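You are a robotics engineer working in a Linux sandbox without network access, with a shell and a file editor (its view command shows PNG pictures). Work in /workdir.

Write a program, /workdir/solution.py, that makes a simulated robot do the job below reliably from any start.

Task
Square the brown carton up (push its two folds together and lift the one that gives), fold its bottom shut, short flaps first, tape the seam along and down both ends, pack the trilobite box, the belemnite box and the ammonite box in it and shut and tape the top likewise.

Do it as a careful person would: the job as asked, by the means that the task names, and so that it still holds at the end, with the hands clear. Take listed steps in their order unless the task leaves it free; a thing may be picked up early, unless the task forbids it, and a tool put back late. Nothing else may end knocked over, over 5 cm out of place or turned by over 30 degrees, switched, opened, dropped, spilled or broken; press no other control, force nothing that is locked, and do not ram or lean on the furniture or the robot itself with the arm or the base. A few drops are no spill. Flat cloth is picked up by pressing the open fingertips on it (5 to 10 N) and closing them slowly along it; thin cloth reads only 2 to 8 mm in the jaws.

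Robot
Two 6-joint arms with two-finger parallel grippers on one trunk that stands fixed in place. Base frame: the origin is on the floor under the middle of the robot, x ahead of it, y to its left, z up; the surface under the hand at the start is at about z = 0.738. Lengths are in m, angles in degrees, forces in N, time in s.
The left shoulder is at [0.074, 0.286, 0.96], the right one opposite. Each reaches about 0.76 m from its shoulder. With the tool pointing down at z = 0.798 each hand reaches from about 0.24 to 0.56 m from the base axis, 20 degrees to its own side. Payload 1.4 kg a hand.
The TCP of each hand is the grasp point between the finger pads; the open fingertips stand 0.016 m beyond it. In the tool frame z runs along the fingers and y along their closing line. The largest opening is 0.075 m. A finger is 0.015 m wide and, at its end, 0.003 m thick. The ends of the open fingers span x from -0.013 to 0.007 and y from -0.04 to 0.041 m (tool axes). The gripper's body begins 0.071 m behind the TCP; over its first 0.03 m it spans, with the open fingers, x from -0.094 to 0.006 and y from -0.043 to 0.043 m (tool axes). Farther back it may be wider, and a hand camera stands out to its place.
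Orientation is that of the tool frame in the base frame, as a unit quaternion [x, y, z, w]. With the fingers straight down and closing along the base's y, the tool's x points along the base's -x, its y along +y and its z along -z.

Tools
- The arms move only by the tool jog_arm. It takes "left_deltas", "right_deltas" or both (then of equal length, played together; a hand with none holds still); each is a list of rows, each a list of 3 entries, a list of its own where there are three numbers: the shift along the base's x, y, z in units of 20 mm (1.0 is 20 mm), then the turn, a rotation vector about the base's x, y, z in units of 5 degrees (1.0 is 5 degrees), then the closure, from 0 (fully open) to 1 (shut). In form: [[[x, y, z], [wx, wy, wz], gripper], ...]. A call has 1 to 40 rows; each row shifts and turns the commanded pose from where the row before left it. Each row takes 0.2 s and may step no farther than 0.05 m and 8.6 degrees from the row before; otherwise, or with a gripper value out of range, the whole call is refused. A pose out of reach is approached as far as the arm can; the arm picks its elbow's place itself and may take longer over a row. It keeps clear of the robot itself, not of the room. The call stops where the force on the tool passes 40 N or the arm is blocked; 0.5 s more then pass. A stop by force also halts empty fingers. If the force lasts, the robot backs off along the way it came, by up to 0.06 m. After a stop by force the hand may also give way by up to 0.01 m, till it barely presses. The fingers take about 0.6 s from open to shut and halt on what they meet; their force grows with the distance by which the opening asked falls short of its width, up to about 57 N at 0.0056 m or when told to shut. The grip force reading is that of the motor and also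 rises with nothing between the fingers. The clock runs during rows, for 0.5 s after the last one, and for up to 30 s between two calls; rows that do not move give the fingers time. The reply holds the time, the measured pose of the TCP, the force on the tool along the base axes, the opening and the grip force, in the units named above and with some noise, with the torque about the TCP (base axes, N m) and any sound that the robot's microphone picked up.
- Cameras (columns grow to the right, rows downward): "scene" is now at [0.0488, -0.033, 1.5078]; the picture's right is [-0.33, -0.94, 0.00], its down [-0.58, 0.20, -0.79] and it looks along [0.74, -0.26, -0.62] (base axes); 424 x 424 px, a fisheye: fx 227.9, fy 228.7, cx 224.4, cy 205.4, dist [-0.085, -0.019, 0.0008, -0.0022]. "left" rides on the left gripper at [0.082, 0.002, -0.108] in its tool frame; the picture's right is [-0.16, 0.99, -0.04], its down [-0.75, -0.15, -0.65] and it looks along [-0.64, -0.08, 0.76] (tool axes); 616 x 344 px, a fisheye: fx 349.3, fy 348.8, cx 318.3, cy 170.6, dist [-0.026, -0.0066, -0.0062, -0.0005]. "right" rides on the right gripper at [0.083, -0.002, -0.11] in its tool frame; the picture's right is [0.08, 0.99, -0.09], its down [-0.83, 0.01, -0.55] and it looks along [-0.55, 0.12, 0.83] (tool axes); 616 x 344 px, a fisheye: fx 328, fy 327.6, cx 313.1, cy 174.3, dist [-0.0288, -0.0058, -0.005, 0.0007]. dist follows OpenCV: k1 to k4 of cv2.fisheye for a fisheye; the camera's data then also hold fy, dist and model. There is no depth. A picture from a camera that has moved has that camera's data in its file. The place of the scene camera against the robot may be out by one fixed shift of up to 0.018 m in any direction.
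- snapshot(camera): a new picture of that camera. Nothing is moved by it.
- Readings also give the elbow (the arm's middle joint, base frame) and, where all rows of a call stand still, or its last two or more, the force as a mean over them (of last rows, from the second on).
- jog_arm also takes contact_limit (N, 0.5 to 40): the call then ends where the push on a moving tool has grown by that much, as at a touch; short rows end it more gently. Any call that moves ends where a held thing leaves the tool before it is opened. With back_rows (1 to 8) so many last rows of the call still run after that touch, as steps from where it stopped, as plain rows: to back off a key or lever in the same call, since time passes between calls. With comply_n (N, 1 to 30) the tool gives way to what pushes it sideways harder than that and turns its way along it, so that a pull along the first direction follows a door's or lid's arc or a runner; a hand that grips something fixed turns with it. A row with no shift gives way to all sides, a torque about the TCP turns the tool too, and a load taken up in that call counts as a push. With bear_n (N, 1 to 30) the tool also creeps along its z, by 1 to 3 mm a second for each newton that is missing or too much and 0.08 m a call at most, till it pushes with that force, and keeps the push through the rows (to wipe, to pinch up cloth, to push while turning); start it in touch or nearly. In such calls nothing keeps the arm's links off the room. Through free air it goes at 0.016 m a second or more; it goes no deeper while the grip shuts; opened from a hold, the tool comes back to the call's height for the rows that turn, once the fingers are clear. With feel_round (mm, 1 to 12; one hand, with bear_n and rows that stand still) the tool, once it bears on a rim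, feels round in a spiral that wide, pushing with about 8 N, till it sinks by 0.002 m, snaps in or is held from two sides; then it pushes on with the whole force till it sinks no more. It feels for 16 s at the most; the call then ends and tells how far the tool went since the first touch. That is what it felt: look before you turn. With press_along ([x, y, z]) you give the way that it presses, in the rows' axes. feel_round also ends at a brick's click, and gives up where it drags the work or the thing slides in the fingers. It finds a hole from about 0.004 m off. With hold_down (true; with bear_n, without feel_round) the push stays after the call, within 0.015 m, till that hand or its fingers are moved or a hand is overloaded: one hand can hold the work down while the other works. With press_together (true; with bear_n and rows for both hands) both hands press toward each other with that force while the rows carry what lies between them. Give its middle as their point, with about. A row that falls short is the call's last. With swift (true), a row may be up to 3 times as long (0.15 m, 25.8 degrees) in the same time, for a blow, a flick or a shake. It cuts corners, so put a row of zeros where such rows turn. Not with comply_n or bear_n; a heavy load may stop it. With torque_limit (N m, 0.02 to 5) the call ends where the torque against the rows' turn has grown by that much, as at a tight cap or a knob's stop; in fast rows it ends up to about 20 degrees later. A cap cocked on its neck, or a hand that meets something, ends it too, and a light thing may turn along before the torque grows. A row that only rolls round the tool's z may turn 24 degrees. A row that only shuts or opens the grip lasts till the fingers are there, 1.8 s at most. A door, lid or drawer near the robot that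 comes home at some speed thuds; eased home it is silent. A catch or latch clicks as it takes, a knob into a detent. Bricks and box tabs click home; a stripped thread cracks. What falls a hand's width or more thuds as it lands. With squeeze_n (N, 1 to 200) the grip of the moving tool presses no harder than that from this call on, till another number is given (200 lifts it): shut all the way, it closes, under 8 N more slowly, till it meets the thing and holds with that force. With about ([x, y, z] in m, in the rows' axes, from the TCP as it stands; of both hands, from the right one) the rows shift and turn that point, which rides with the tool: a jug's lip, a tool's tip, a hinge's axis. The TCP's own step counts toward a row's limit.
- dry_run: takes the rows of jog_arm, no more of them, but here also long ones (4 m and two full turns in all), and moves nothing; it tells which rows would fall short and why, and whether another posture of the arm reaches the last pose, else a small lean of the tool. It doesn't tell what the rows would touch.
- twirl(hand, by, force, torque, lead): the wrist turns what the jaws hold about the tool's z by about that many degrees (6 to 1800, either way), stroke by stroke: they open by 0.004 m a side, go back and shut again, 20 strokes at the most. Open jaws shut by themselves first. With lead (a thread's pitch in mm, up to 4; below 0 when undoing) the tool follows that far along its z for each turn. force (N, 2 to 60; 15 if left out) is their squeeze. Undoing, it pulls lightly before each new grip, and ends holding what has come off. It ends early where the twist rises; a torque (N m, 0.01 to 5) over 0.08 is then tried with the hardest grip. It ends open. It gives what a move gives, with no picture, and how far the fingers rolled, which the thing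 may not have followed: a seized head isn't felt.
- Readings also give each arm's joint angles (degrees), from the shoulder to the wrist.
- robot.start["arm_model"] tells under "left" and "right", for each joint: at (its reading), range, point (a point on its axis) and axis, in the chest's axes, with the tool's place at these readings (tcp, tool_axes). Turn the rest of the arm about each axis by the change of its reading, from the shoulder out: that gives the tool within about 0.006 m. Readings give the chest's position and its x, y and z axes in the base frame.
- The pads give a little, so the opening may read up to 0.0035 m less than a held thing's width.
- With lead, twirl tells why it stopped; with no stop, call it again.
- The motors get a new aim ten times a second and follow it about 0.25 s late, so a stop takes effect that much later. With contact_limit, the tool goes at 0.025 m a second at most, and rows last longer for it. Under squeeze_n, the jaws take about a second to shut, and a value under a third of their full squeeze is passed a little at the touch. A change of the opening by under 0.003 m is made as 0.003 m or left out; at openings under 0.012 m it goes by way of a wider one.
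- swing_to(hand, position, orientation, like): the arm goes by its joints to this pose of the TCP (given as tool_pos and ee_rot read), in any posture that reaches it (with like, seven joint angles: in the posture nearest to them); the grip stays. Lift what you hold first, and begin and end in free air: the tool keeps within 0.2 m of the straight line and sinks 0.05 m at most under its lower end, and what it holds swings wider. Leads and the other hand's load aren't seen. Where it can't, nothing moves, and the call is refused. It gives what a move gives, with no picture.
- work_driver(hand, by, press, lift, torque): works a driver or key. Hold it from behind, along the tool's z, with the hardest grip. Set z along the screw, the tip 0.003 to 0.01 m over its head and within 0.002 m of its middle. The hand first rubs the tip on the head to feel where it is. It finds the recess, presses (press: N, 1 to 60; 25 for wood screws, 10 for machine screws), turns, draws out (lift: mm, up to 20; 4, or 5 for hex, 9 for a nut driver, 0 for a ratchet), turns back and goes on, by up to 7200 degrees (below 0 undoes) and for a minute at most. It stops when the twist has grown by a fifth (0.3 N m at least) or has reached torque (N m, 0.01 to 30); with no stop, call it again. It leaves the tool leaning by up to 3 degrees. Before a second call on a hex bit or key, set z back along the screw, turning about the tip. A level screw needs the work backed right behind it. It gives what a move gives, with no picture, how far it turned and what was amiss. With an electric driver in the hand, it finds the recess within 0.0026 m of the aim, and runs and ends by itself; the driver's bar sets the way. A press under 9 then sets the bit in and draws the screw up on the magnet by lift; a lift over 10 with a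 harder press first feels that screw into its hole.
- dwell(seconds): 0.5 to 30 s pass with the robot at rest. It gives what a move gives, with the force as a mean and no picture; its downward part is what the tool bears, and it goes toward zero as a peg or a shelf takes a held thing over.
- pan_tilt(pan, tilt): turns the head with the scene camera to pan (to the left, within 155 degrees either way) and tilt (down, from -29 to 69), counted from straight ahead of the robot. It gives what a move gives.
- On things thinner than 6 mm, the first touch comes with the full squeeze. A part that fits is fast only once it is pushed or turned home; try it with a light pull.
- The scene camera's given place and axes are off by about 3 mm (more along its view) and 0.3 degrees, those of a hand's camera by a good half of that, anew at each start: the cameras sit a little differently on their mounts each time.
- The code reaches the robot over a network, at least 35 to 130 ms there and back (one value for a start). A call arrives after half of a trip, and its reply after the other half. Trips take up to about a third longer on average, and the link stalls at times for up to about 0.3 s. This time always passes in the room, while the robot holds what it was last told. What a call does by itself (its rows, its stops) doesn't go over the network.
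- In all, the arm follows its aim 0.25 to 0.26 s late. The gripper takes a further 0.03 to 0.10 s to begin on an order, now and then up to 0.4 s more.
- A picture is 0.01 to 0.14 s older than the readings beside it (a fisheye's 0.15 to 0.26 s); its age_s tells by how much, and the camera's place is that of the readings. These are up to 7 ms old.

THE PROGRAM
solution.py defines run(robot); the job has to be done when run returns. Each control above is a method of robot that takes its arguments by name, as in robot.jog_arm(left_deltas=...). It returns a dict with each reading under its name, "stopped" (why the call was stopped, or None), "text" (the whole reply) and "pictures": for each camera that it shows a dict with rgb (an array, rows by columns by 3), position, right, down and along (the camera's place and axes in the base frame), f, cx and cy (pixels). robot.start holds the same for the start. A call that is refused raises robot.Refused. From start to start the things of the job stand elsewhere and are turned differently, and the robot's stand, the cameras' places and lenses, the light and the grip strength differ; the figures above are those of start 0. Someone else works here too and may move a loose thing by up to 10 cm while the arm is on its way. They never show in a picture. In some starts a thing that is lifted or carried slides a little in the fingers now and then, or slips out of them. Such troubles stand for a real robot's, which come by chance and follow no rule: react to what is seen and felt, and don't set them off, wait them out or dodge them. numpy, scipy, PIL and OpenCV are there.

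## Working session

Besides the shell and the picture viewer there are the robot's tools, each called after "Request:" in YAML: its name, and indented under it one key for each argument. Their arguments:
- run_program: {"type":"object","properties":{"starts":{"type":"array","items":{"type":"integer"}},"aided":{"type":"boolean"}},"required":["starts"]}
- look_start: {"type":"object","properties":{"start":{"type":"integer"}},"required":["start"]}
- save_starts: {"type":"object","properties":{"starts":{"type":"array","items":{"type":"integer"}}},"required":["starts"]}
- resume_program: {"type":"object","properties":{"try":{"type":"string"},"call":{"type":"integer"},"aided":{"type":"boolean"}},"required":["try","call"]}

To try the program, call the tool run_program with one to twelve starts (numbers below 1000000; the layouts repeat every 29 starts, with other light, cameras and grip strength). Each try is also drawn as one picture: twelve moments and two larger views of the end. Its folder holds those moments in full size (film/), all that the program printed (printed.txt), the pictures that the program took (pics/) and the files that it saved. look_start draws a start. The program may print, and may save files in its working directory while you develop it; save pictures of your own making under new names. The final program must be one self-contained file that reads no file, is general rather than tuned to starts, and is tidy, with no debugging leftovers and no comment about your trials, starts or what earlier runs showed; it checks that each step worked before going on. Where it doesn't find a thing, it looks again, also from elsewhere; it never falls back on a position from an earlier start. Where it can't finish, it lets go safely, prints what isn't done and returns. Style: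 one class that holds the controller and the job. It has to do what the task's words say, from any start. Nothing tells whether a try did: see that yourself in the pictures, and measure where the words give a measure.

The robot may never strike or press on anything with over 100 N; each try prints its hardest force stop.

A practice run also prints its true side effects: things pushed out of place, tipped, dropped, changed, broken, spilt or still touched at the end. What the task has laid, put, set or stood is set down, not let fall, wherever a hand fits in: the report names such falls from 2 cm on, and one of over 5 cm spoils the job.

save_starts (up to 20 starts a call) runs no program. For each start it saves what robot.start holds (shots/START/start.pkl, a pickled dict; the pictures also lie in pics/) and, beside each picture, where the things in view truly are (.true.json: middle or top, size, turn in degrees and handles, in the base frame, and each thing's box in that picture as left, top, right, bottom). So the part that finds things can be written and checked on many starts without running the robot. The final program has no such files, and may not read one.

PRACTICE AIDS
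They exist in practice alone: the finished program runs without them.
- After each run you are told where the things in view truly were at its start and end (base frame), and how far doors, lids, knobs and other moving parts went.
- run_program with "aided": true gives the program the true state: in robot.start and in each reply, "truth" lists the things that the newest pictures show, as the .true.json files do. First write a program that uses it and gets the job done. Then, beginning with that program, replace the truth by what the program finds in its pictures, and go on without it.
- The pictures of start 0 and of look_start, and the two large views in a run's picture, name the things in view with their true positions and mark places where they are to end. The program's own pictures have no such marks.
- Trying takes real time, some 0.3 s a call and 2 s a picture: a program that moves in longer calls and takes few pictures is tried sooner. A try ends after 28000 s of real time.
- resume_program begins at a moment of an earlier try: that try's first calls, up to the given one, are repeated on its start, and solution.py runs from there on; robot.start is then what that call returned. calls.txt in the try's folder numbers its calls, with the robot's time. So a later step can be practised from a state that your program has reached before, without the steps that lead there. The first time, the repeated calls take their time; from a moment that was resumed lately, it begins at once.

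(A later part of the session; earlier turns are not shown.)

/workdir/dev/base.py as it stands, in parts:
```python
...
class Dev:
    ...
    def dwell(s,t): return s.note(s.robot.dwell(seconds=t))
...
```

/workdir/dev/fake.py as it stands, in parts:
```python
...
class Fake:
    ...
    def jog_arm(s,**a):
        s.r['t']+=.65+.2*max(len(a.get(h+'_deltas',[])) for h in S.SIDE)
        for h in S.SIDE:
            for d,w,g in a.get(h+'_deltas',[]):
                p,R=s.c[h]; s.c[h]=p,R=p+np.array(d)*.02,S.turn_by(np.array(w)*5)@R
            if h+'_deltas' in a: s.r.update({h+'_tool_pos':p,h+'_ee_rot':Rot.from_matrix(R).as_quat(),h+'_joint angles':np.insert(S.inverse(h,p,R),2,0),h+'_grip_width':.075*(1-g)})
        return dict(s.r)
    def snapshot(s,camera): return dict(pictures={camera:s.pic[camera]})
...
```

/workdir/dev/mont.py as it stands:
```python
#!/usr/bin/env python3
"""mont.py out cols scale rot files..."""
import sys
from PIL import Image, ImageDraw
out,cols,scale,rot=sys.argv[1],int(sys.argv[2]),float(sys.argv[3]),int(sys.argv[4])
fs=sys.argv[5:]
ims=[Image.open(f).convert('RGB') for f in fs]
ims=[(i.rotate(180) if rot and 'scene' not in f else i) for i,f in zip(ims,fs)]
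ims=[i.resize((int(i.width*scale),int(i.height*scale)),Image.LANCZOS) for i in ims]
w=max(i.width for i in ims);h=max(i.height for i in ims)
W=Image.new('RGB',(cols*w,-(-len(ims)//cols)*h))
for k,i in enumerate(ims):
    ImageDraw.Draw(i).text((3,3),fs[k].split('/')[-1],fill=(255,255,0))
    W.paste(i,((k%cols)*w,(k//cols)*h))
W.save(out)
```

```bash
cd /workdir && sed -n 1,250p src/p_tape.py
```

```text
    # ------------------------------------------------------------------ flaps

    def on_flap(self, face, angle, radius=FLAP, out=CARD):
        return at(self.carton, flap_point(self.form.rim, self.form.skew, face, angle, radius, out))

    def outward(self, face):
        return frame(self.carton)[1] @ wall(face, self.form.skew)[1]

    def set_flaps(self, **angles):
        self.set_carton(self.carton, flaps=tuple(angles.get(face, angle) for face, angle in zip(FACES, self.form.flaps)))

    def plan_short(self, face):
        """The axes with which the right fingers' backs lie on a short flap, so flat that they don't wedge the carton away."""
        sways = grid(range(-30, 31, 5), range(-40, 41, 5))
        axes = rot("z", heading(-self.outward(face)) + sways[:, 0]) @ rot("y", -17) @ rot("x", sways[:, 1]) @ rot("y", -129)
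        ease = np.min([self.ease("right", p, axes, CORNER, carton=self.obstacles["carton"][2:4])
                       for p in (self.on_short(face, 0) + 0.03 * Z, self.on_short(face, 106, 0.052))], 0)
        return least(axes, np.abs(sways).sum(1) / 100 - ease)

    def on_short(self, face, angle, radius=FLAP):
        return self.on_flap(face, angle, radius) + 0.008 * (face == "left") * self.outward("near")

    def splay(self):
        """Bend the long flaps a little apart from inside, so that the short ones pass between them."""
        self.shove(self.spot, 0.018)
        stops, self.closure = {}, {hand: 1.0 for hand in SIDE}
        for hand, face, stance in (("left", "near", (0, 50, -45)), ("right", "far", (-30, 40, -15))):
            inner, outer = (self.on_flap(face, angle, 0.058, -0.004) for angle in (17, -16))
            axes = squeeze_axes(SIDE[hand], self.carton[3], *stance)
            stops[hand] = [(inner, axes), (outer, axes, 4.6 * self.outward(face)), (inner, axes), (inner + 0.04 * Z, axes)]
        self.travel({hand: own[-1] for hand, own in stops.items()})
        self.sweep(stops, step=0.01)
        self.track()

    def press_short(self, face):
        """Press on a short flap's edge, bend it in past level and hold it there."""
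        for _ in range(5):
            self.shove(self.spot, 0.018 if face == "left" else 0.05)
            self.rest("left", out=10)
            axes, first, self.closure["right"] = self.plan_short(face), self.form.flaps[face == "right"], 1.0
            self.travel({"right": (self.on_short(face, first) + 0.033 * Z, axes)}, BACK)
            if self.track() > 0.015:
                continue
            normal = self.outward(face)
            self.move("right", (self.on_short(face, first) + 0.003 * normal + 0.008 * Z, axes), point=BACK, step=0.012)
            self.move("right",
                      *[(self.on_short(face, angle), axes, -10 * Z - 2 * normal) for angle in (8, 15, 22) if angle > first],
                      *[(self.on_short(face, angle), axes, -4.5 / np.sin(np.radians(angle)) * Z) for angle in range(30, 73, 7)],
                      point=BACK)
            if self.miss("right", BACK)[2] > 0.028:
                self.move("right", (self.pose("right", BACK)[0] + 0.04 * Z, axes), point=BACK)
                self.track()
                self.splay()
                continue
            self.set_flaps(**{face: 65})
            self.track()
            radius = np.clip(np.linalg.norm((self.aimed("right", CORNER)[0] - self.on_flap(face, 0, 0)) @ np.c_[normal, Z]),
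                             0.044, 0.056)
            self.move("right", *[(self.on_short(face, angle, radius), axes, -5.5 * Z) for angle in range(80, 109, 7)],
                      point=CORNER)
            if self.miss("right", CORNER)[2] > 0.004:
                self.nudge("right", TCP, -9 * Z, CORNER)
            self.set_flaps(**{"right": 90, face: 90})
            if self.track() < 0.025 and self.miss("right", CORNER)[2] < 0.01:
                return
            self.release_short(face, 35)
        raise Trouble(f"the {face} flap doesn't fold")

    def release_short(self, face, rest):
        """Let a short flap spring back to about this angle."""
        axes = self.aim["right"][1]
        self.move("right", *[(self.on_short(face, angle, 0.05), axes) for angle in (95, 80, 65, 50)],
                  (self.on_short(face, 50, 0.05) + 0.07 * Z, axes), point=CORNER)
        self.set_flaps(**{"right": 60, face: rest})
        self.track()

    def long_pose(self, face, angle, lean, depth=0.016):
        """The fingertips' place and the axes of a hand that holds a long flap by its left edge."""
        along, up = frame(self.carton)[1][:, 1], unit(self.on_flap(face, angle) - self.on_flap(face, angle, 0))
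        return (self.on_flap(face, angle, 0.06, CARD / 2) + (LONG / 2 - 0.004 - depth) * along,
                np.c_[-up, np.cross(along, up), -along] @ rot("y", lean))

    def plan_long(self, face):
        leans, far = np.arange(-20, 31, 3), face == "far"
        ease = np.min([self.ease("left", *self.long_pose(face, angle, leans, depth), carton=self.obstacles["carton"][2:2 + far],
                                 other=far and angle < 50 and self.aim["right"])
                       for angle, depth in ((0, -0.03), (0, 0.016), (38, -0.03), (38, 0.016), (55, 0.016), (70, 0.016))], 0)
        return least(leans, np.abs(leans - 15) / 150 - np.minimum(ease, 0.5 + ease / 4))

    def bend_long(self, face, lean, force, *angles):
        self.move("left", *[(*self.long_pose(face, angle, lean), -force * Z) for angle in angles], turn=4)
        self.set_flaps(**{face: angles[-1]})

    def crease_long(self, face):
        """Take a long flap by its left edge and bend it in half way; return the hand's lean."""
        for first in self.form.flaps[2 + (face == "far")] * np.array([1, 1, 0.5, 1, 0]):
            lean, self.closure["left"] = self.plan_long(face), 0.45
            self.travel({"left": self.long_pose(face, first, lean, -0.03)})
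            if self.track() > 0.015:
                continue
            self.move("left", self.long_pose(face, first, lean, -0.01), self.long_pose(face, first, lean), step=0.012)
            self.jaws("left", 0, squeeze_n=40)
            self.bend_long(face, lean, 8, *np.linspace(first, 42, 4))
            if self.width("left") > 0.0015:
                return lean
            self.jaws("left", 0.04)
            self.move("left", self.long_pose(face, 30, lean, -0.03))
            self.set_flaps(**{face: first})
        raise Trouble(f"the {face} flap doesn't fold")

    def shut_far(self):
        """Bend the far flap over the short ones with the left hand, and let the right hand take it over."""
        for _ in range(3):
            lean = self.crease_long("far")
            self.nudge("right", 0.095 * Z + 0.03 * self.outward("right"), point=CORNER, step=0.018)
            press = at(self.carton, 0.026, -0.06, self.form.rim + CARD)
            axes = self.stance("right", [press, press + 0.08 * Z], frame(self.carton)[1] @ squeeze_axes(1, 0, -20, 28, 20),
                               carton=placed(self.carton, standing_carton(self.form.rim, [90, 90, 50, 90], 0)[2:3]))[0]
            self.travel({"right": (press + 0.08 * Z, axes)})
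            self.bend_long("far", lean, 5, 54, 66, 80, 74)
            self.move("right", (press + 0.025 * Z, axes), (press + 0.012 * Z, axes, -5 * Z), step=0.012)
            self.bend_long("far", lean, 0, 74)
            self.jaws("left", 0.013)
            self.move("left", self.long_pose("far", 76, lean, -0.03), step=0.012)
            self.move("right", (press, axes, -9 * Z))
            self.set_flaps(far=90)
            if self.track() < 0.02 and abs(self.miss("right")[2]) < 0.009:
                return
            self.nudge("right", 0.02 * Z)
            self.set_flaps(far=35)
        raise Trouble("the far flap can't be held shut")

    def hold_flaps(self):
        """Press both long flaps shut with the open fingers of the left hand, one on either side of the seam."""
        def seam(x, z):
            return at(self.carton, x + trim, 0.055, self.form.rim + z)

        near, far = self.form.flaps[2:]
        aside, above, trim = -0.02 * (near < 90 <= far), 0.02 + FLAP * np.cos(np.radians(near)), 0.003
        for force in (18, 18, 18, 15, 15, 12):
            axes = self.stance("left", [seam(0, 0.004), seam(aside, above)],
                               frame(self.carton)[1] @ squeeze_axes(-1, 10, 0, 52, -90),
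                               carton=[], opening=OPENING)[0]
            self.closure["left"] = 0.4 * (far == 90)
            self.travel({"left": (seam(aside, above + 0.015), axes)})
            if self.track() > 0.015:
                continue
            self.move("left", (seam(aside - trim, 0.55 * above), axes),
                      (seam(aside / 4, 0.3 * above), axes, 70 * aside * self.outward("near") - 3 * Z), step=0.01)
            self.closure["left"] = 0.4
            pressed = self.move("left", (seam(0, 0.004), axes, -8 * Z), (seam(0, 0.004), axes, -force * Z), step=0.008)
            off = (self.pose("left", TIP)[0] - seam(-trim, -0.002)) @ frame(self.carton)[1]
            self.note("hold", off)
            if pressed and abs(off[0]) < 0.013 and abs(off[2]) < 0.012:
                return self.set_flaps(near=90, far=90)
            self.move("left", (seam(0, above), axes))
            trim = np.clip(trim - 0.6 * off[0], -0.02, 0.02)
        raise Trouble("the long flaps can't be held shut")

    def fold_flaps(self):
        """Fold the upper flaps in, the short ones first, hand over hand. In the end the left hand holds them shut."""
        if self.form.flaps[3] > 0:
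            self.set_flaps(far=45)
        else:
            self.press_short("right")
            self.release_short("right", 60)
            self.press_short("left")
            self.shut_far()
        lean = self.crease_long("near")
        self.bend_long("near", lean, 6, 54, 66, 80)
        creased = self.miss("left")[2] < 0.018
        self.bend_long("near", lean, 0.5, 60, 38)
        self.jaws("left", 0.02)
        self.move("left", self.long_pose("near", 38, lean, -0.03), step=0.015)
        if not creased:
            self.set_flaps(near=18)
            raise Trouble("something is in the near flap's way")
        self.set_carton(self.carton, skew=0.0)
        self.hold_flaps()
        if self.aim["right"][2].any():
            self.nudge("right", TCP)
            self.nudge("right", 0.06 * Z + 0.02 * self.outward("right"))

    # ------------------------------------------------------------------ the tape gun

    def pick_up(self, hand, name, widths, weight, centre, balls, squeeze):
        """Shut the fingers on a thing and take its weight; False if their opening doesn't fit it."""
        opening, (p, axes) = self.width(hand), self.aimed(hand)
        if self.miss(hand)[2] < 0.015:
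            self.settle(hand, tries=2)
            self.jaws(hand, 0, squeeze_n=squeeze)
        if not widths[0] < self.width(hand) < widths[1]:
            self.jaws(hand, opening)
            self.nudge(hand, 0.08 * Z)
            return False
        self.load[hand], self.cargo[hand] = (weight, (centre - p) @ axes), np.c_[(balls[:, :3] - p) @ axes, balls[:, 3]]
        self.taken[hand] = name, self.width(hand), (p, axes)
        del self.obstacles[name]
        return True

    def let_go(self, hand, opening):
        self.load[hand], self.cargo[hand] = (0.0, TCP), ()
        del self.taken[hand]
        self.nudge(hand, TCP)
        self.jaws(hand, opening)

    def put_down(self, hand, p, axes, point=TCP, away=Z):
        """Set down what a hand holds. A gun that droops touches early; in a lighter grip it then turns level."""
        self.travel({hand: (p + 0.04 * Z, axes)}, point, spare=0.08 * (self.taken[hand][0] == "gun"))
        if self.miss(hand)[2] > 0.018:
            self.jaws(hand, 0, squeeze_n=15)
        self.move(hand, (p, axes), point=point, step=0.008)
        self.let_go(hand, 0.066)
        self.nudge(hand, 0.09 * away)

    def gun_pose(self, place, grip, above=0.0):
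        """The pose for a grip; where the side plate is on top, the handle is taken farther back."""
        turn, spot = (rot("z", place[..., 3]), grip[..., :3] * [1, np.sign(self.face), 1]
                      - 0.018 * X * (self.face < 0) * (grip[..., :1] < 0))
        return (place[..., :3] + (turn @ spot[..., None])[..., 0] + (GUN_HEIGHT + above) * Z,
                turn @ rot("x", grip[..., 4]) @ rot("y", grip[..., 3]) @ DOWN @ rot("z", np.sign(self.face) * grip[..., 5]))

    def gun_ease(self, places, grips):
        return np.min([self.ease("right", *self.gun_pose(places, grips, above), TCP, ("table", "clutter"), opening=0.05, gun=[])
                       for above in (0, 0.08)], 0)

    def gun_crowding(self, places):
        """How much the gun at these places is too near other things or off the felt."""
        balls, roll = (points @ RESTS[self.face][0].T * [1, 1, 0] + 0.02 * Z for points in (GUN_BALLS[:, :3], ring(ROLL, 0.055)))
        things = self.room(places, balls, "gun")[0]
        head, handle = (self.room(places, outline)[1] for outline in (np.vstack([roll, balls[-4:]]), balls[:4]))
        return lack(things, 0.04) + 2 * lack(things, 0.01) + lack(head, 0.02) + lack(handle, -0.03)

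    def find_gun(self):
        """Look for the gun from the head, with the right arm out of the way; in doubt of how it rests, also from that hand."""
        for out in (105, 80, 10, 45):
            self.rest("right", out=out)
            view = self.look()
            self.track(view)
            guesses = self.spot_stray_gun(view)
            if guesses:
                break
        else:
            raise Trouble("the tape gun isn't to be seen")
        self.set_gun(*guesses[0][1:])
        if any(face != self.face or apart(place - self.gun) > 0.03
               for score, place, face in guesses if score > guesses[0][0] - 0.2):
            self.closure["right"] = 0.0
            self.travel({"right": self.vantages("right", self.gun[:3], 1)[0]}, TCP)
```

```bash
cd /workdir && sed -n 250,552p src/p_tape.py
```

```text
            self.travel({"right": self.vantages("right", self.gun[:3], 1)[0]}, TCP)
            self.set_gun(*self.weigh_guns(self.look("right"), guesses)[0][1:])

    def check_gun(self, grip):
        """Look at the gun, from the open right hand if that can be done; False if it lies otherwise than it was thought to."""
        before, face, self.closure["right"] = self.gun, self.face, 0.1
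        if face == 1:
            p, axes = self.gun_pose(before, grip, 0.1)
            self.travel({"right": (np.r_[(at(before, -0.03 * X) - axes @ (CAMERA + 0.22 * GAZE))[:2], p[2]], axes)}, TCP)
            place, score = self.spot_hub(self.look("right"))
            self.note("hub", place, score)
            self.set_gun(place if score > 0.55 else before, 1)
        if face != 1 or score <= 0.55:
            self.find_gun()
        return self.face == face and apart(self.gun - before) < 0.03

    def grip_gun(self, widths):
        """Shut the fingers on the gun and lift it; False if their opening doesn't fit."""
        turn, height = RESTS[self.face]
        middle = self.gun + [0, 0, height, 0]
        if not self.pick_up("right", "gun", widths, GUN_WEIGHT, at(middle, 0.03 * turn[:, 0]),
                            np.c_[at(middle, GUN_BALLS[:, :3] @ turn.T), GUN_BALLS[:, 3]], 200):
            return False
        self.gun_home = self.gun if self.gun_home is None else self.gun_home
        self.nudge("right", 0.04 * Z, step=0.012)
        return True

    def take_gun(self, grip):
        """Look at the gun and pick it up; False if that didn't work."""
        if self.check_gun(grip):
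            self.travel({"right": self.gun_pose(self.gun, grip, 0.07)}, TCP)
            self.move("right", self.gun_pose(self.gun, grip), point=TCP, step=0.018)
            if self.grip_gun((0.015, 0.028)):
                return True
            self.find_gun()
        return False

    def put_gun(self, place, grip):
        self.put_down("right", *self.gun_pose(place, grip))
        self.set_gun(place, self.face)

    def plan_carry(self, target):
        """The grip and the place with which the gun gets nearest to a target in one go, and their ease."""
        shares = grid(np.linspace(1, 0.2, 5), np.linspace(1, 0, 5))
        places = self.gun + shares[:, [0, 0, 0, 1]] * np.r_[(target - self.gun)[:3], wrap(target[3] - self.gun[3])]
        ease = np.minimum(self.gun_ease(self.gun, CARRYING), self.gun_ease(places[:, None], CARRYING))
        cost = 8 * lack(ease, 0.1) + (4 * self.gun_crowding(places) * (shares.min(1) < 1) - shares.mean(1))[:, None]
        where, which = np.unravel_index(cost.argmin(), cost.shape)
        return CARRYING[which], places[where], ease[where, which]

    def move_gun(self, target):
        """Bring the lying gun nearer to a place; True if it is then seen to lie there."""
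        grip, place, ease = self.plan_carry(target)
        if ease > -0.1:
            if self.take_gun(grip):
                self.put_gun(place, grip)
                return apart(place - target) < 0.025 and self.check_gun(grip)
        else:
            self.drag_gun()
        return False

    def easiest(self, grips):
        return grips[np.argsort(lack(self.gun_ease(self.gun, grips), 0.6) + np.abs(grips[:, 3:5]) @ [0.001, 0.005])[:8]]

    def reach_gun(self, grip, ease, opening):
        """Bring the open fingers round the gun."""
        if ease < -0.4:
            raise Trouble("the tape gun is out of reach")
        (p, axes), self.closure["right"] = self.gun_pose(self.gun, grip), 1 - opening / OPENING
        self.travel({"right": (p + 0.02 * Z - 0.05 * axes[:, 2], axes)}, TCP)
        self.move("right", (p, axes), point=TCP, step=0.015)

    def trail(self, ways):
        """The places that the gun comes to as it trails behind its roller along these ways."""
        rollers, middles = at(self.gun, ROLLER * [1, self.face, 1]) + ways, [self.gun[:3] + ways[0]]
        for roller in rollers[1:]:
            middles.append(roller + unit(middles[-1] - roller) * np.linalg.norm(ROLLER))
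        bearings = np.degrees(np.arctan2(*(rollers - middles).T[1::-1]).T)
        return np.dstack([middles, self.gun[3] + bearings - bearings[0]])

    def plan_drag(self):
        """The grip and the way, round the other things, that drag the gun in front of the right arm, and their ease."""
        grips, head = self.easiest(DRAGGING), frame(self.gun)[1][:, 0]
        ways = np.hstack([np.linspace(0, 1, 7)[:, None, None] * ring(TCP, 0.22, 24)
                          + np.outer([0, 1, 1, 0.9, 0.7, 0.4, 0], bow * head)[:, None] for bow in (0, 0.07, -0.07)])
        places = self.gun + ways @ np.eye(3, 4)
        ease = np.minimum.accumulate(self.gun_ease(places[:, :, None], grips))
        held, trailed = (0.4 * np.cumsum([self.gun_crowding(row) for row in way], 0)
                         + np.linalg.norm(way[..., :2] - HANDY, axis=-1) for way in (places, self.trail(ways)))
        cost = 2 * lack(ease, 0.6) + np.abs(grips[:, 4]) / 300 + np.where(grips[:, 0] < 0, held[..., None], trailed[..., None])
        cost[0] = np.inf
        last, way, which = np.unravel_index(cost.argmin(), cost.shape)
        return grips[which], places[:last + 1, way], ease[last, way, which]

    def drag_gun(self):
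        """Take hold of the lying gun where the hand can, and drag it nearer. Fingers that are tilted much only hook it."""
        grip, way, ease = self.plan_drag()
        opening = OPENING - 0.0003 * abs(grip[4])
        self.reach_gun(grip, ease, opening)
        self.jaws("right", 0.012 if abs(grip[4]) < 30 else 0.044, squeeze_n=15)
        pulls = 2.7 * unit(np.gradient(way[:, :3], axis=0)) - Z
        self.move("right", *[(*self.gun_pose(place, grip), pull) for place, pull in zip(way, pulls)], point=TCP, step=0.012)
        self.nudge("right", TCP)
        self.jaws("right", opening)
        self.nudge("right", 0.03 * Z - 0.05 * self.aim["right"][1][:, 2])
        self.set_gun(way[-1], self.face)
        self.find_gun()

    def plan_laying(self):
        """A grip on the top of the standing gun's roll, the place and the tilted grip that lay it down, and their ease."""
        turn = RESTS[self.face][0]
        grips = self.easiest(grid([turn[0] @ ROLL], [0], [0.068], range(-40, 41, 10), range(-20, 21, 10), (0, 180)))
        tilted = grips * [1, 0, 0, 1, 0, 1] + np.array([[[0, 0, 0.056, 0, tilt, 0]] for tilt in (-50, 50)])
        places = self.places(0.04, range(0, 360, 20), HANDY, 0.1)
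        things, felt = self.room(places, np.vstack([border(0.15, 0.07, 0.02), [0.02 * Z]]), "gun")
        ease = np.minimum(self.gun_ease(self.gun, grips), self.gun_ease(places[:, None, None], tilted))
        cost = (2 * lack(ease, 0.5) + np.abs(grips[:, 3:5]) @ [0.002, 0.01] + [[0], [0.3]]
                + (8 * lack(things, 0.04) + 8 * lack(felt, 0.02)
                   - 0.2 * rot("z", places[:, 3])[:, 0] @ turn[:, 0])[:, None, None])
        where, side, which = np.unravel_index(cost.argmin(), cost.shape)
        return grips[which], places[where], tilted[side, which], ease[where, side, which]

    def lay_gun(self):
        """Lift a gun that stands on its rim by its roll, and lay it down."""
        grip, place, tilted, ease = self.plan_laying()
        self.reach_gun(grip, ease, OPENING)
        if self.grip_gun((0.04, 0.066)):
            p, axes = self.gun_pose(place, tilted)
            self.put_down("right", p, axes, away=-axes[:, 2])
            self.set_gun(place, 1)
        self.find_gun()

    def hoist(self, place, roll):
        turn = rot("z", place[..., 3])
        return [(place[..., :3] + turn @ [along, HANDLE[1] * self.face, GUN_HEIGHT + above],
                 turn @ rot("y", lean) @ DOWN @ rot("z", roll))
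                for along, above, lean in HOIST]

    def turning_place(self):
        places = self.places(0.02, range(0, 91, 10), self.parking, 0.1)
        things, felt = self.room(places, np.vstack([border(0.15, 0.06, 0.02), [0.02 * Z]]), "gun")
        ease = np.min([self.ease("right", *pose, TCP, gun=[]) for roll in (0, 180) for pose in self.hoist(places, roll)], 0)
        return least(places, 8 * lack(things, 0.03) + 5 * lack(felt, 0.01) + lack(ease, 0.6))

    def turn_gun_over(self):
        """Raise the handle in a light grip till it is in line with the fingers, roll it by half a turn and lower it again."""
        up, down = self.hoist(self.gun, 0), self.hoist(self.gun, 180)[::-1]
        self.move("right", up[1], up[0], point=TCP, step=0.018)
        if self.pick_up("right", "gun", (0.015, 0.03), GUN_WEIGHT / 2, up[0][0], np.zeros((0, 4)), 12):
            self.move("right", *up[1:], point=TCP, step=0.015)
            self.jaws("right", 0, squeeze_n=200)
            p, axes = up[-1][0] + 0.04 * Z, up[-1][1]
            way = max((-90, 90), key=lambda roll: self.margin("right", p, axes @ rot("z", roll)))
            self.move("right", *[(p, axes @ rot("z", roll)) for roll in (0, way, 180)], down[0], point=TCP, step=0.015)
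            self.jaws("right", 0, squeeze_n=12)
            self.move("right", *down[1:], point=TCP, step=0.015)
            self.let_go("right", 0.066)
            self.nudge("right", 0.09 * Z)
            self.set_gun(np.r_[at(self.gun, 2 * self.face * HANDLE[1] * Y), self.gun[3]], -self.face)
        self.find_gun()

    def make_room(self):
        """Choose the carton's spot and lay the gun out of its way, turned so that the hand can take it for taping."""
        self.spot = self.choose_spot()
        places, flat_spot = self.places(0.02, range(10, 81, 10), self.gun, 0.25), self.flat_place("gun")
        busy = [box for place in (self.carton, flat_spot)
                for box in placed(place, FLAT + [(-0.22 * Y, np.eye(3), np.array([0.08, 0.05, 0.1]))])]
        busy += placed(self.spot, [(-0.08 * Y, np.eye(3), np.array([0.13, 0.16, 0.1]))])
        clear = np.min([box_distance(at_all(places, GUN_BALLS[:, :3]), box) - GUN_BALLS[:, 3] for box in busy], (0, 2))
        ease = np.minimum(self.gun_ease(places, TAPING), self.gun_ease(places, CARRYING[0]))
        self.parking = least(places, np.linalg.norm((places - self.gun) * [1, 1, 0, 0.001], axis=1)
                             + lack(ease, 0.5) + 3 * lack(ease, 0.2)
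                             + 8 * self.gun_crowding(places) + 4 * lack(clear, 0.02))
        self.carry_gun(self.parking)

    def carry_gun(self, place):
        """Bring the gun to a place, lying on its proper face, also after a fall. A sighting that led nowhere is doubted."""
        for _ in range(20):
            if "gun" not in self.obstacles:
                self.find_gun()
            sighting = self.gun, self.face
            with suppress(Slip):
                if self.face > 1:
                    self.lay_gun()
                elif self.face < 0:
                    if self.move_gun(self.turning_place()):
                        self.turn_gun_over()
                elif self.move_gun(place):
                    return self.doubted.clear()
                self.doubted.append(sighting)
        raise Trouble("the tape gun can't be brought to its place")

    def roller_pose(self, x, y, z, pitch=90, push=TCP):
        """The roller's place by the carton's rim, the right hand's axes and its push."""
        return (at(self.carton, x, y, self.form.rim + z),
                rot("z", self.carton[3] - 90) @ rot("y", pitch) @ rot("x", 90) @ TAPING_AXES,
                frame(self.carton)[1] @ push)

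    def roll(self, *stops, step=0.008):
        """Lead the gun's roller through these stops; True if tape is heard coming off the roll."""
        self.move("right", *[self.roller_pose(*stop) for stop in stops], point=NOSE, step=step, turn=3)
        return "rip" in str(self.reading.get("heard"))

    def roller_place(self):
        """Where the roller is in the carton's frame. The carton may have given way to it."""
        self.track()
        return (self.pose("right", NOSE)[0] - at(self.carton, 0, 0, self.form.rim)) @ frame(self.carton)[1]

    def check_hold(self):
        """A roller that meets the table beside the carton shows that the gun has slid through the fingers: put it back."""
        early = self.miss("right", NOSE)[2]
        if early > 0.015:
            slide = min(early + 0.025, 0.1)
            self.roll((0, -0.17, slide - 0.04), step=0.015)
            self.cargo["right"][:, :3] += slide * TAPING_AXES[0]
            self.load["right"] = GUN_WEIGHT, self.load["right"][1] + slide * TAPING_AXES[0]
            self.put_gun(self.parking, TAPING - [slide, 0, 0, 0, 0, 0])
            raise Slip("the gun slides in the fingers")

    def tape_wall(self):
        """Roll tape up the right end; return how far aside the roller has to be aimed, and where the top begins."""
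        for aside in (0, -0.014, 0.014, -0.028):
            self.roll((aside, -0.13, -0.052), step=0.015)
            self.check_hold()
            self.settle("right", point=NOSE, within=0.003)
            ripped = self.roll(*[(aside, -0.116, -0.052, 90, 6.5 * Y)] * 2, step=0.006)
            x = aside + np.clip(0.7 * self.miss("right", NOSE) @ self.outward("near"), -0.008, 0.008)
            self.track()
            if self.roll((x, -0.116, -0.028, 90, 6.5 * Y), step=0.006) or ripped:
                edge = np.clip(self.roller_place()[1] + 0.019, -0.105, -0.085)
                self.roll((x, -0.116, -0.004, 90, 6.5 * Y), step=0.004)
                return aside, edge
        return None

    def tape_top(self, aside, edge):
        """Roll tape from the right end to past the middle of the seam, and pull the gun back so that it cuts."""
        self.roll((aside, -0.118, 0.005), (aside, -0.118, 0.03), step=0.012)
        for edge in edge + np.array([0, 0.012, 0.024]):
            self.track()
            self.roll((aside, edge, 0.03, 85), step=0.012)
            self.settle("right", point=NOSE, within=0.003)
            self.roll((aside, edge, 0.016, 85, -7 * Z), step=0.005)
            miss = self.miss("right", NOSE) @ frame(self.carton)[1]
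            if miss[2] > -0.018:
                break
            self.roll((aside, -0.125, 0.03, 85))
        x = aside - np.clip(0.7 * miss[0], -0.008, 0.008)
        ripped = self.roll((x, edge + 0.01, 0.016, 85, Y - 7 * Z), (x, 0.012, 0.016, 85, Y - 7 * Z), step=0.01)
        self.roll((x, 0.012, 0.016, 85), (x, 0.012, 0.03, 85), (x, -0.04, 0.13, 85), step=0.02)
        return ripped

    def lay_strip(self):
        """While the left hand holds the flaps down, tape up the right end and along the seam; True if both were heard."""
        self.travel({"right": self.roller_pose(0, -0.17, 0)[:2]}, NOSE, spare=0.015)
        self.track()
        found = self.tape_wall()
        ripped = bool(found) and self.tape_top(*found)
        if not found:
            self.roll((0, -0.17, 0), step=0.015)
        self.peek("right")
        self.put_gun(self.parking, TAPING)
        return ripped

    def is_taped(self):
        """Whether the right hand's camera sees tape on the right end and along the right half of the seam."""
        rim, self.closure["right"] = self.form.rim, 0.0
        self.travel({"right": (at(self.carton, 0.012, -0.18, rim + 0.08), squeeze_axes(1, self.carton[3], -10, 17, 90))})
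        line = np.vstack([grid([0], [-LONG / 2 - CARD], rim - np.arange(0.001, 0.036, 0.004)),
                          grid([0], np.arange(-0.102, -0.01, 0.004), [rim + CARD])])
        view = self.look("right")
        stripes = [self.stripe(view, line + aside * X) for aside in (0, -0.008, 0.008)]
        self.note(max(stripes, key=lambda stripe: (stripe > TAPED).sum()))
        return any((stripe < TAPED / 2).sum() < 3 and len(stripe) > 0.7 * len(line) for stripe in stripes)

    def release_flaps(self):
        self.nudge("left", TCP)
        self.nudge("left", 0.07 * Z)

    def tape_end(self, rest):
        """Lay a strip until it is seen to lie there, and let go of the flaps. Without that strip they rest at this angle."""
        ripped = 0
        for _ in range(8):
            if not self.aim["left"][2].any():
                self.set_flaps(near=rest, far=rest)
                self.shove(self.spot)
                self.rest("right")
                self.hold_flaps()
            held = self.carton
            with suppress(Slip):
                if "gun" in self.obstacles and self.face == 1 and apart(self.gun - self.parking) < 0.06 and self.take_gun(TAPING):
                    ripped += self.lay_strip()
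                    if ripped == 3 or self.is_taped():
                        return self.release_flaps()
                    continue
            self.carry_gun(self.parking)
            if apart(self.carton - held) > 0.02 or np.linalg.norm(self.miss("left")) > 0.02:
                self.release_flaps()
        raise Trouble("the tape doesn't stick")

    def tape_first_end(self):
        """Tape one end and half of the seam. The other end then counts as the right one, so that it is turned there."""
        self.tape_end(50)
        self.set_carton(self.carton - [0, 0, 0, 180])
```

```bash
cd /workdir && cat src/q_pack.py
```

```text
    # ------------------------------------------------------------------ the boxes

    def hold_ease(self, hand, name, holds):
        """The ease of these holds on a box and of lifting it."""
        ease = np.min([self.ease(hand, *box_pose(holds, above),
                                 touch=("table", "board", *self.boxes), opening=opening, **{name: []})
                       for above, opening in ((0, 0.056), (0.03, 0.066), (0.065, OPENING))], 0)
        return np.minimum(ease, 0.3 + ease / 4) - np.abs(holds[..., 4]) / 70

    def slot(self):
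        """The pose in which the next box is set down in the carton."""
        along, tilt = self.slots[0]
        lid = at(self.carton, -0.015, along, 2 * CARD + BOX_HEIGHT + abs(tilt) / 3000)
        return box_pose(np.r_[lid, self.carton[3], tilt, HOLDS[STRAIGHT][0, 5:]])

    def free_places(self, name):
        """A sample of the places between the arms where a box can stand, on the felt or within the board's rim."""
        places = grid(np.arange(0.23, 0.55, 0.01), np.arange(-0.14, 0.17, 0.01), [self.table], range(0, 180, 10))
        outline, (middle, axes, half) = CORNERS[1::2] * [0.04, 0.025, 0.01], self.obstacles["board"][0]
        places = np.vstack([places, [[*(middle + along * axes[:, 1])[:2], self.table, heading(axes[:, 0]) + turn]
                                     for along, turn in grid(np.arange(-0.095, 0.1, 0.01), (0, 70, 90, 110))]])
        within = (half - np.abs((at_all(places, outline) - middle) @ axes))[..., :2].min((1, 2)) > 0.014
        outline = np.vstack([outline, border(0.04, 0.025, 0.01, 3)])
        things, felt = self.room(places, outline, name, "board")
        free = (things > 0.017) & (within | (felt > 0.015) & (self.room(places, outline, name)[0] > 0.018))
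        places[:, 2] += BOX_HEIGHT + BOARD_HEIGHT * within
        return np.random.default_rng(0).permutation(places[free])[:1200]

    def plan_box(self, name):
        """The hand and its hold for a box; and a hold on the table, if the right hand can't take it as it has to go in."""
        holds = HOLDS + np.r_[self.boxes[name], 0, 0, 0]
        takes = {hand: self.hold_ease(hand, name, holds) for hand in SIDE}
        straight = takes["right"] - 9 * ~STRAIGHT
        options = [(straight.max() + 0.1, "right", holds[straight.argmax()], None)]
        places = self.free_places(name)[:, None] @ np.eye(4, 7)
        if straight.max() > 0.12 or not len(places):
            return options[0]
        onward = self.hold_ease("right", name, places + HOLDS[STRAIGHT]).max(1)
        places, onward = (values[onward > onward.max() - 0.3][:250] for values in (places, onward))
        for hand in SIDE:
            picks = np.repeat(np.argsort(-takes[hand])[:8], 2)
            puts = places + HOLDS[picks] * [0, 0, 0, 0, 0, 1, 1] + np.arange(len(picks))[:, None] % 2 * [0, 0, 0, 180, 0, 0, 0]
            ease = np.broadcast_arrays(takes[hand][picks], self.hold_ease(hand, name, puts), onward[:, None])
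            ease = np.min(ease, 0) + sum(ease) / 20 - np.linalg.norm((places - holds[0])[..., :2], axis=-1) / 4
            where, pick = np.unravel_index(ease.argmax(), ease.shape)
            options.append((ease.max(), hand, holds[picks[pick]], puts[where, pick]))
        return max(options, key=lambda option: option[0])

    def find_box(self, name):
        """Look for a box from the head, with the arms out of the way, and then the carton too."""
        for out, nearer in ((45, 0), (80, 0), (80, 0.07)):
            if nearer:
                self.shove(self.spot - [nearer, 0, 0, 0])
            self.rest(*SIDE, out=out)
            view = self.look()
            self.track(view)
            found = self.spot_boxes(view, np.array([0.45, -0.1, self.table + BOX_HEIGHT]), 0.55, 0.0015)
            for other in set(found) & set(self.boxes):
                lid = found[other]
                if box_distance(lid[:3] - 0.03 * Z, self.obstacles["board"][0]) < 0:
                    lid[:3] = ground(view, project(view, lid[:3]), lid[2] + BOARD_HEIGHT)
                self.set_box(other, lid)
            around = self.on_table(view, self.places(0.008, [0], IDEAL + [0, 0.1, 0, 0], 0.42))
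            place = found[name] if name in found else self.spot_fallen_box(view, name, around)
            if place is not None:
                return self.set_box(name, place)
        raise Trouble(f"the {name} box isn't to be seen")

    def topple(self, name, hand):
        """With the open fingers about its top, tip a box that stands on its end over, to the side with more room."""
        place = self.boxes[name]
        ends = np.array([[*at(place, 0, side, 0)[:2], self.table, place[3] + 90] for side in (-0.06, 0.06)])
        end = least(ends, -np.min(self.room(ends, border(0.04, 0.025, 0.01), name, "board"), 0))
        self.nudge(hand, (end - place)[:3] * [1.1, 1.1, 0], step=0.008)
        self.nudge(hand, 0.04 * Z)
        self.set_box(name, end + [0, 0, BOX_HEIGHT, 0])

    def part(self, name):
        """Where another box leaves no room for a finger beside this one, draw the one with more room aside by its lid."""
        self.find_box(name)
        gap, other = min([(box_distance(at(self.boxes[name], border(0.03, 0.025, -0.02)), self.obstacles[other][0]).min(), other)
                          for other in self.boxes if other != name], default=(np.inf, None))
        if gap > 0.015:
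            return
        outline, (middle, turn, half), options = border(0.04, 0.025, -0.02), self.obstacles["board"][0], []
        for (moved, left), hand in product(((name, other), (other, name)), SIDE):
            way = (0.027 - gap) * unit((self.boxes[moved] - self.boxes[left])[:3] * [1, 1, 0])
            p, end = self.boxes[moved][:3] - way / 3, self.boxes[moved] + np.r_[way, 0]
            things, rim = self.room(end[None], outline, moved, "board")[0][0], half - np.abs((at(end, outline) - middle) @ turn)
            axes, ease = self.stance(hand, [p, p + way], rot("z", heading(p - shoulder(hand))) @ DOWN, touch=self.boxes)
            cost = lack(things, 0.02) + 3 * lack(rim[:, :2].min(), 0.006) + lack(ease, 0.3) / 10
            options.append((cost, moved, end, (hand, p, axes, way)))
        _, moved, end, stroke = min(options, key=lambda option: option[0])
        self.stroke(*stroke, 6)
        self.set_box(moved, end)

    def take_box(self, name, hand, hold, within):
        """Look at a box from close by and pick it up, if it is so near where it was thought; False if that didn't work."""
        (p, axes), self.closure[hand] = box_pose(hold, 0.065), 0.0
        backs = p - np.linspace(0.08, 0, 5)[:, None] * axes[:, 2] * [1, 1, 0]
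        self.travel({hand: (least(backs, lack(self.ease(hand, backs, axes), 0.2)), axes)})
        place = self.spot_box(self.look(hand), name)
        if place is None:
            raise Slip(f"the {name} box is gone")
        place[3] = hold[3] + wrap(place[3] - hold[3], 180)
        self.set_box(name, place)
        if apart(place - hold[:4]) > within:
            return False
        hold, self.closure[hand] = np.r_[place, hold[4:]], 1 - 0.066 / OPENING
        self.move(hand, box_pose(hold, 0.027))
        if self.miss(hand)[2] > 0.018:
            self.move(hand, box_pose(hold, 0.08))
            self.rest(hand)
            self.track()
            return False
        self.settle(hand, within=0.002, tries=2)
        self.move(hand, box_pose(hold), step=0.01)
        if place[2] > self.table + 0.06:
            self.topple(name, hand)
            return False
        balls = np.c_[at(place, grid([-0.024, 0.024], [-0.009, 0.009], [-0.018])), [0.018] * 4]
        if not self.pick_up(hand, name, (0.03, 0.058), BOX_WEIGHT, balls[:, :3].mean(0), balls, 25):
            self.part(name)
            return False
        self.nudge(hand, 0.05 * Z, step=0.015)
        return True

    def stow(self, name):
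        """Set the box in the right hand down in the carton; the near flap passes between the hand and its camera."""
        tried = False
        for aside, to_floor in ((0, True), (0, True), (0.008, True), (-0.008, True), (0, False), (0, False)):
            axes = frame(self.carton)[1]
            inward = axes @ [0.007, -0.5 * self.slots[0][0], 0]
            p, own = self.slot()
            self.travel({"right": (p + inward + 0.185 * Z, own)})
            moved = self.track()
            if tried and moved > 0.04:
                break
            if moved > 0.015:
                continue
            (p, own), tried = self.slot(), True
            way = [(p + aside * axes[:, 1] + share * inward + height * Z, own)
                   for share, height in ((1, 0.175), (0.5, 0.11), (0, 0.04))]
            self.move("right", way[0])
            self.settle("right", within=0.003, tries=2)
            self.move("right", *way[1:], step=0.015)
            short = self.pose("right", TIP)[0][2] - way[2][0][2]
            if short < 0.012:
                self.settle("right", within=0.003, tries=2)
                if self.lower(0.022) and self.lower(0.018) or not to_floor:
                    self.let_go("right", self.width("right") + 0.007)
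                    self.move("right", (self.aimed("right", TIP)[0] - 0.025 * own[:, 2], own), *way[1::-1], step=0.02)
                    return
            self.move("right", *way[1::-1], step=0.02)
            if short > 0.05:
                break
        raise Trouble(f"the {name} box doesn't go into the carton")

    def lower(self, by):
        """Lower the right hand; False if it is held up."""
        self.nudge("right", -by * Z, -Z, step=0.008)
        return self.miss("right")[2] < 0.012

    def look_inside(self, name):
        """Look into the carton with the right hand's camera, from several angles: how far along it a box lies, or None."""
        self.track()
        floor, self.closure["right"] = grid(np.arange(-0.055, 0.066, 0.002), np.arange(-0.096, 0.097, 0.002), [0.045]), 0.0
        for along, pitch in ((-0.035, 14), (-0.05, 24), (-0.01, 10)):
            p = at(self.carton, 0, along, UPRIGHT + FLAP + 0.04)
            self.travel({"right": (p, self.stance("right", [p], squeeze_axes(1, self.carton[3] + 90, pitch, 0))[0])})
            view = self.look("right")
            image = np.dstack([np.log(cv2.GaussianBlur(view["rgb"], (0, 0), 1.5) + 2), view["clear"]])
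            inside, walls = (sample(image, project(view, at(self.carton, spots)))
                             for spots in (floor, border(0.066, 0.096, 0.06, 15)))
            card = np.median(walls[walls[:, 3] > walls[:, 3].max() - 0.01], 0)
            painted = ((inside - card)[:, :3] @ SHADED[name] > 1) & (inside[:, 3] > 0.99)
            self.note("inside", painted.mean().item())
            if painted.mean() > 0.018:
                return floor[painted, 1].mean()
        return None

    def pack(self, name):
        """Set a box down in the carton, by way of the table if need be, and see that it is there."""
        self.set_upright()
        self.shove(self.spot, 0.035)
        for attempt in range(14):
            ease, hand, hold, relay = self.plan_box(name)
            for aside in (0.05, 0.09):
                if ease < 0:
                    self.shove(self.choose_spot(hold, np.linalg.norm(self.spot[:2] - hold[:2]) + aside))
                    ease, hand, hold, relay = self.plan_box(name)
            self.rest(MATE[hand])
            with suppress(Slip):
                if not self.take_box(name, hand, hold, 0.02 + 0.004 * attempt):
                    continue
                if relay is not None:
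                    self.put_down(hand, *box_pose(relay), TIP)
                    self.set_box(name, relay[:4])
                    continue
                self.stow(name)
            if hand == "left":
                self.rest(hand)
            along = self.look_inside(name)
            if along is not None:
                self.slots.remove(min(self.slots, key=lambda slot: abs(slot[0] - along)))
                del self.boxes[name]
                return
            self.find_box(name)
        raise Trouble(f"the {name} box can't be packed")

    def peek(self, camera="scene"):
        pass

    def note(self, *what):
        pass

    # ------------------------------------------------------------------ the job

    def steps(self):
        def shutting(side):
            return [(f"folding the {side}", self.fold_flaps), (f"taping the {side} from one end", self.tape_first_end),
                    (f"taping the {side} from the other end", partial(self.tape_end, 90))]

        return [("finding the things", self.survey), ("making room", self.make_room), ("squaring the carton up", self.square_up),
                ("turning its bottom up", self.upend), *shutting("bottom"),
                ("tipping the carton over", partial(self.tip, AWAY)), ("standing it upright", self.set_upright),
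                *[(f"packing the {name} box", partial(self.pack, name)) for name in SPECIMENS],
                *shutting("top"), ("putting the tape gun back", lambda: self.carry_gun(self.gun_home))]

    def withdraw(self):
        """Put back what is held, let go of the carton and take the hands away."""
        for hand in SIDE:
            with suppress(Trouble, self.robot.Refused):
                self.nudge(hand, TCP)
                if hand in self.taken:
                    self.put_down(hand, *self.taken[hand][2])
                else:
                    self.jaws(hand, max(self.width(hand), 0.03))
                    self.nudge(hand, 0.02 * Z - 0.04 * self.aim[hand][1][:, 2])
                self.rest(hand)

    def work(self):
        """Do the steps in turn. After trouble, take the hands away, look again and take the step up anew."""
        steps, troubles = self.steps(), []
        while steps and len(troubles) < 3:
            try:
                if troubles and self.spot is not None:
                    self.track()
                steps[0][1]()
                steps, troubles = steps[1:], []
            except (Trouble, self.robot.Refused) as trouble:
                troubles.append(trouble)
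            if troubles or not steps:
                self.withdraw()
        if steps:
            print(f"Stopped: {troubles[0]}. Not done: {', '.join(name for name, _ in steps)}.")


def run(robot):
    Packer(robot).work()
```

```bash
cd /workdir && cat > solution.py <<'E'
def run(robot):
    keys=["right_tool_pos","right_ee_rot","right_ft_force","right_grip_width","right_joint angles","stopped"]
    print({k:robot.start.get(k) for k in keys})
    robot.snapshot(camera="right"); robot.snapshot(camera="scene")
    r=robot.jog_arm(right_deltas=[[[0,0,0],[0,0,0],0.12]])
    print({k:r.get(k) for k in keys}, r.get("heard"))
    robot.dwell(seconds=0.6)
    robot.snapshot(camera="right"); robot.snapshot(camera="scene")
E
```

```text
(no output)
```

Request:
resume_program:
  try: "157_start500169"
  call: 583

```text
start 500169: the program ran to its end; ended at 1022 s after 6 calls; force stops 3, the hardest at 138 N; side effects: loan back bottom is still touched; loan right bottom is still touched; picture: runs/158_start500169/film.png
truly, at the start (base frame, m): brown carton middle [0.322, -0.213, 0.744], turned -88.0 degrees; trilobite box middle [0.426, -0.037, 0.769], turned 37.0 degrees; brown carton inside top [0.283, -0.214, 0.815], turned -88.0 degrees; belemnite box middle [0.347, -0.005, 0.769], turned 65.0 degrees; ammonite box middle [0.281, 0.032, 0.769], turned -108.0 degrees; brown carton left wall middle [0.321, -0.182, 0.75], turned to 2.0 degrees (shut 90.0, open 0.0); brown carton front bottom flap middle [0.241, -0.215, 0.744], turned to 0.0 degrees (shut 90.0, open 0.0); brown carton left bottom flap middle [0.244, -0.185, 0.75], turned to 0.0 degrees (shut 90.0, open 0.0); brown carton back wall middle [0.327, -0.352, 0.752],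 turned to 178.0 degrees (shut 90.0, open 0.0); brown carton back bottom flap middle [0.246, -0.355, 0.752], turned to 0.0 degrees (shut 90.0, open 0.0); brown carton left top flap middle [0.399, -0.18, 0.75], turned to 0.0 degrees (shut 90.0, open 0.0); brown carton front top flap middle [0.404, -0.21, 0.744], turned to 0.0 degrees (shut 90.0, open 0.0); brown carton back top flap middle [0.408, -0.35, 0.752], turned to 0.0 degrees (shut 90.0, open 0.0); loan board middle [0.347, -0.005, 0.748], turned -112.0 degrees; carton leaflet middle [0.638, -0.354, 0.875], turned -109.0 degrees; red tape gun middle [0.284, -0.607, 0.771], turned -14.0 degrees
truly, at the end (base frame, m): brown carton middle [0.572, -0.287, 0.858], turned 107.0 degrees; trilobite box middle [0.425, -0.041, 0.769], turned 33.0 degrees; belemnite box middle [0.347, -0.006, 0.769], turned 66.0 degrees; ammonite box middle [0.282, 0.031, 0.769], turned -108.0 degrees; brown carton back bottom flap middle [0.467, -0.313, 0.903], turned to 90.3 degrees (shut 90.0, open 0.0); brown carton back wall middle [0.433, -0.323, 0.858], turned to 92.5 degrees (shut 90.0, open 0.0); brown carton front bottom flap middle [0.538, -0.298, 0.904], turned to 89.8 degrees (shut 90.0, open 0.0); brown carton left bottom flap middle [0.523, -0.368, 0.9], turned to 89.9 degrees (shut 90.0, open 0.0); brown carton back top flap middle [0.428, -0.324, 0.777], turned to -7.5 degrees (shut 90.0, open 0.0); brown carton front top flap middle [0.568, -0.289, 0.777], turned to 7.2 degrees (shut 90.0, open 0.0); brown carton left wall middle [0.531, -0.403, 0.858], turned to 87.5 degrees (shut 90.0, open 0.0); brown carton left top flap middle [0.531, -0.402, 0.781], turned to 1.5 degrees (shut 90.0, open 0.0); carton leaflet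 middle [0.699, -0.352, 0.875], turned -99.0 degrees; loan board middle [0.348, -0.006, 0.748], turned -112.0 degrees; red tape gun middle [0.374, -0.691, 0.771], turned -31.0 degrees
truly, parts that move: brown carton left wall turns from 90 (shut) to 0 (open) degrees: 2 at the start, 2 to 135 on the way, 87.5 at the end; brown carton front bottom flap turns from 90 (shut) to 0 (open) degrees: 0 at the start, 0 to 90.4 on the way, 89.8 at the end; brown carton left bottom flap turns from 90 (shut) to 0 (open) degrees: 0 at the start, 0 to 110.5 on the way, 89.9 at the end; brown carton back wall turns from 90 (shut) to 0 (open) degrees: 178 at the start, 45 to 178 on the way, 92.5 at the end; brown carton back bottom flap turns from 90 (shut) to 0 (open) degrees: 0 at the start, -11.5 to 90.4 on the way, 90.3 at the end; brown carton left top flap turns from 90 (shut) to 0 (open) degrees: 0 at the start, 0 to 1.8 on the way, 1.5 at the end; brown carton front top flap turns from 90 (shut) to 0 (open) degrees: 0 at the start, -2.4 to 20.5 on the way, 7.2 at the end; brown carton back top flap turns from 90 (shut) to 0 (open) degrees: 0 at the start, -20.4 to 4.4 on the way, -7.5 at the end
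{'right_tool_pos': [0.1652, -0.4398, 0.9916], 'right_ee_rot': [0.683, 0.31, 0.243, 0.615], 'right_ft_force': [-1.4, -1.1, -1.7], 'right_grip_width': 0.0, 'right_joint angles': [-127.7, -70.1, 0.0, 169.2, 39.7, 9.5, 38.8], 'stopped': None}
{'right_tool_pos': [0.1655, -0.4388, 0.9912], 'right_ee_rot': [0.682, 0.314, 0.24, 0.616], 'right_ft_force': [2.6, 0.2, -2.4], 'right_grip_width': 0.0657, 'right_joint angles': [-127.8, -69.9, 0.0, 168.9, 41.0, 9.6, 36.9], 'stopped': None} None
```

```bash
cd /workdir && cp /tmp/final_157.py solution.py; D=$(ls -d runs/158*); cat $D/printed.txt; python3 dev/mont.py /tmp/a.png 2 1 0 $(ls $D/pics/*.png | grep -v 000_)
```

```text
{'right_tool_pos': [0.1652, -0.4398, 0.9916], 'right_ee_rot': [0.683, 0.31, 0.243, 0.615], 'right_ft_force': [-1.4, -1.1, -1.7], 'right_grip_width': 0.0, 'right_joint angles': [-127.7, -70.1, 0.0, 169.2, 39.7, 9.5, 38.8], 'stopped': None}
{'right_tool_pos': [0.1655, -0.4388, 0.9912], 'right_ee_rot': [0.682, 0.314, 0.24, 0.616], 'right_ft_force': [2.6, 0.2, -2.4], 'right_grip_width': 0.0657, 'right_joint angles': [-127.8, -69.9, 0.0, 168.9, 41.0, 9.6, 36.9], 'stopped': None} None
```

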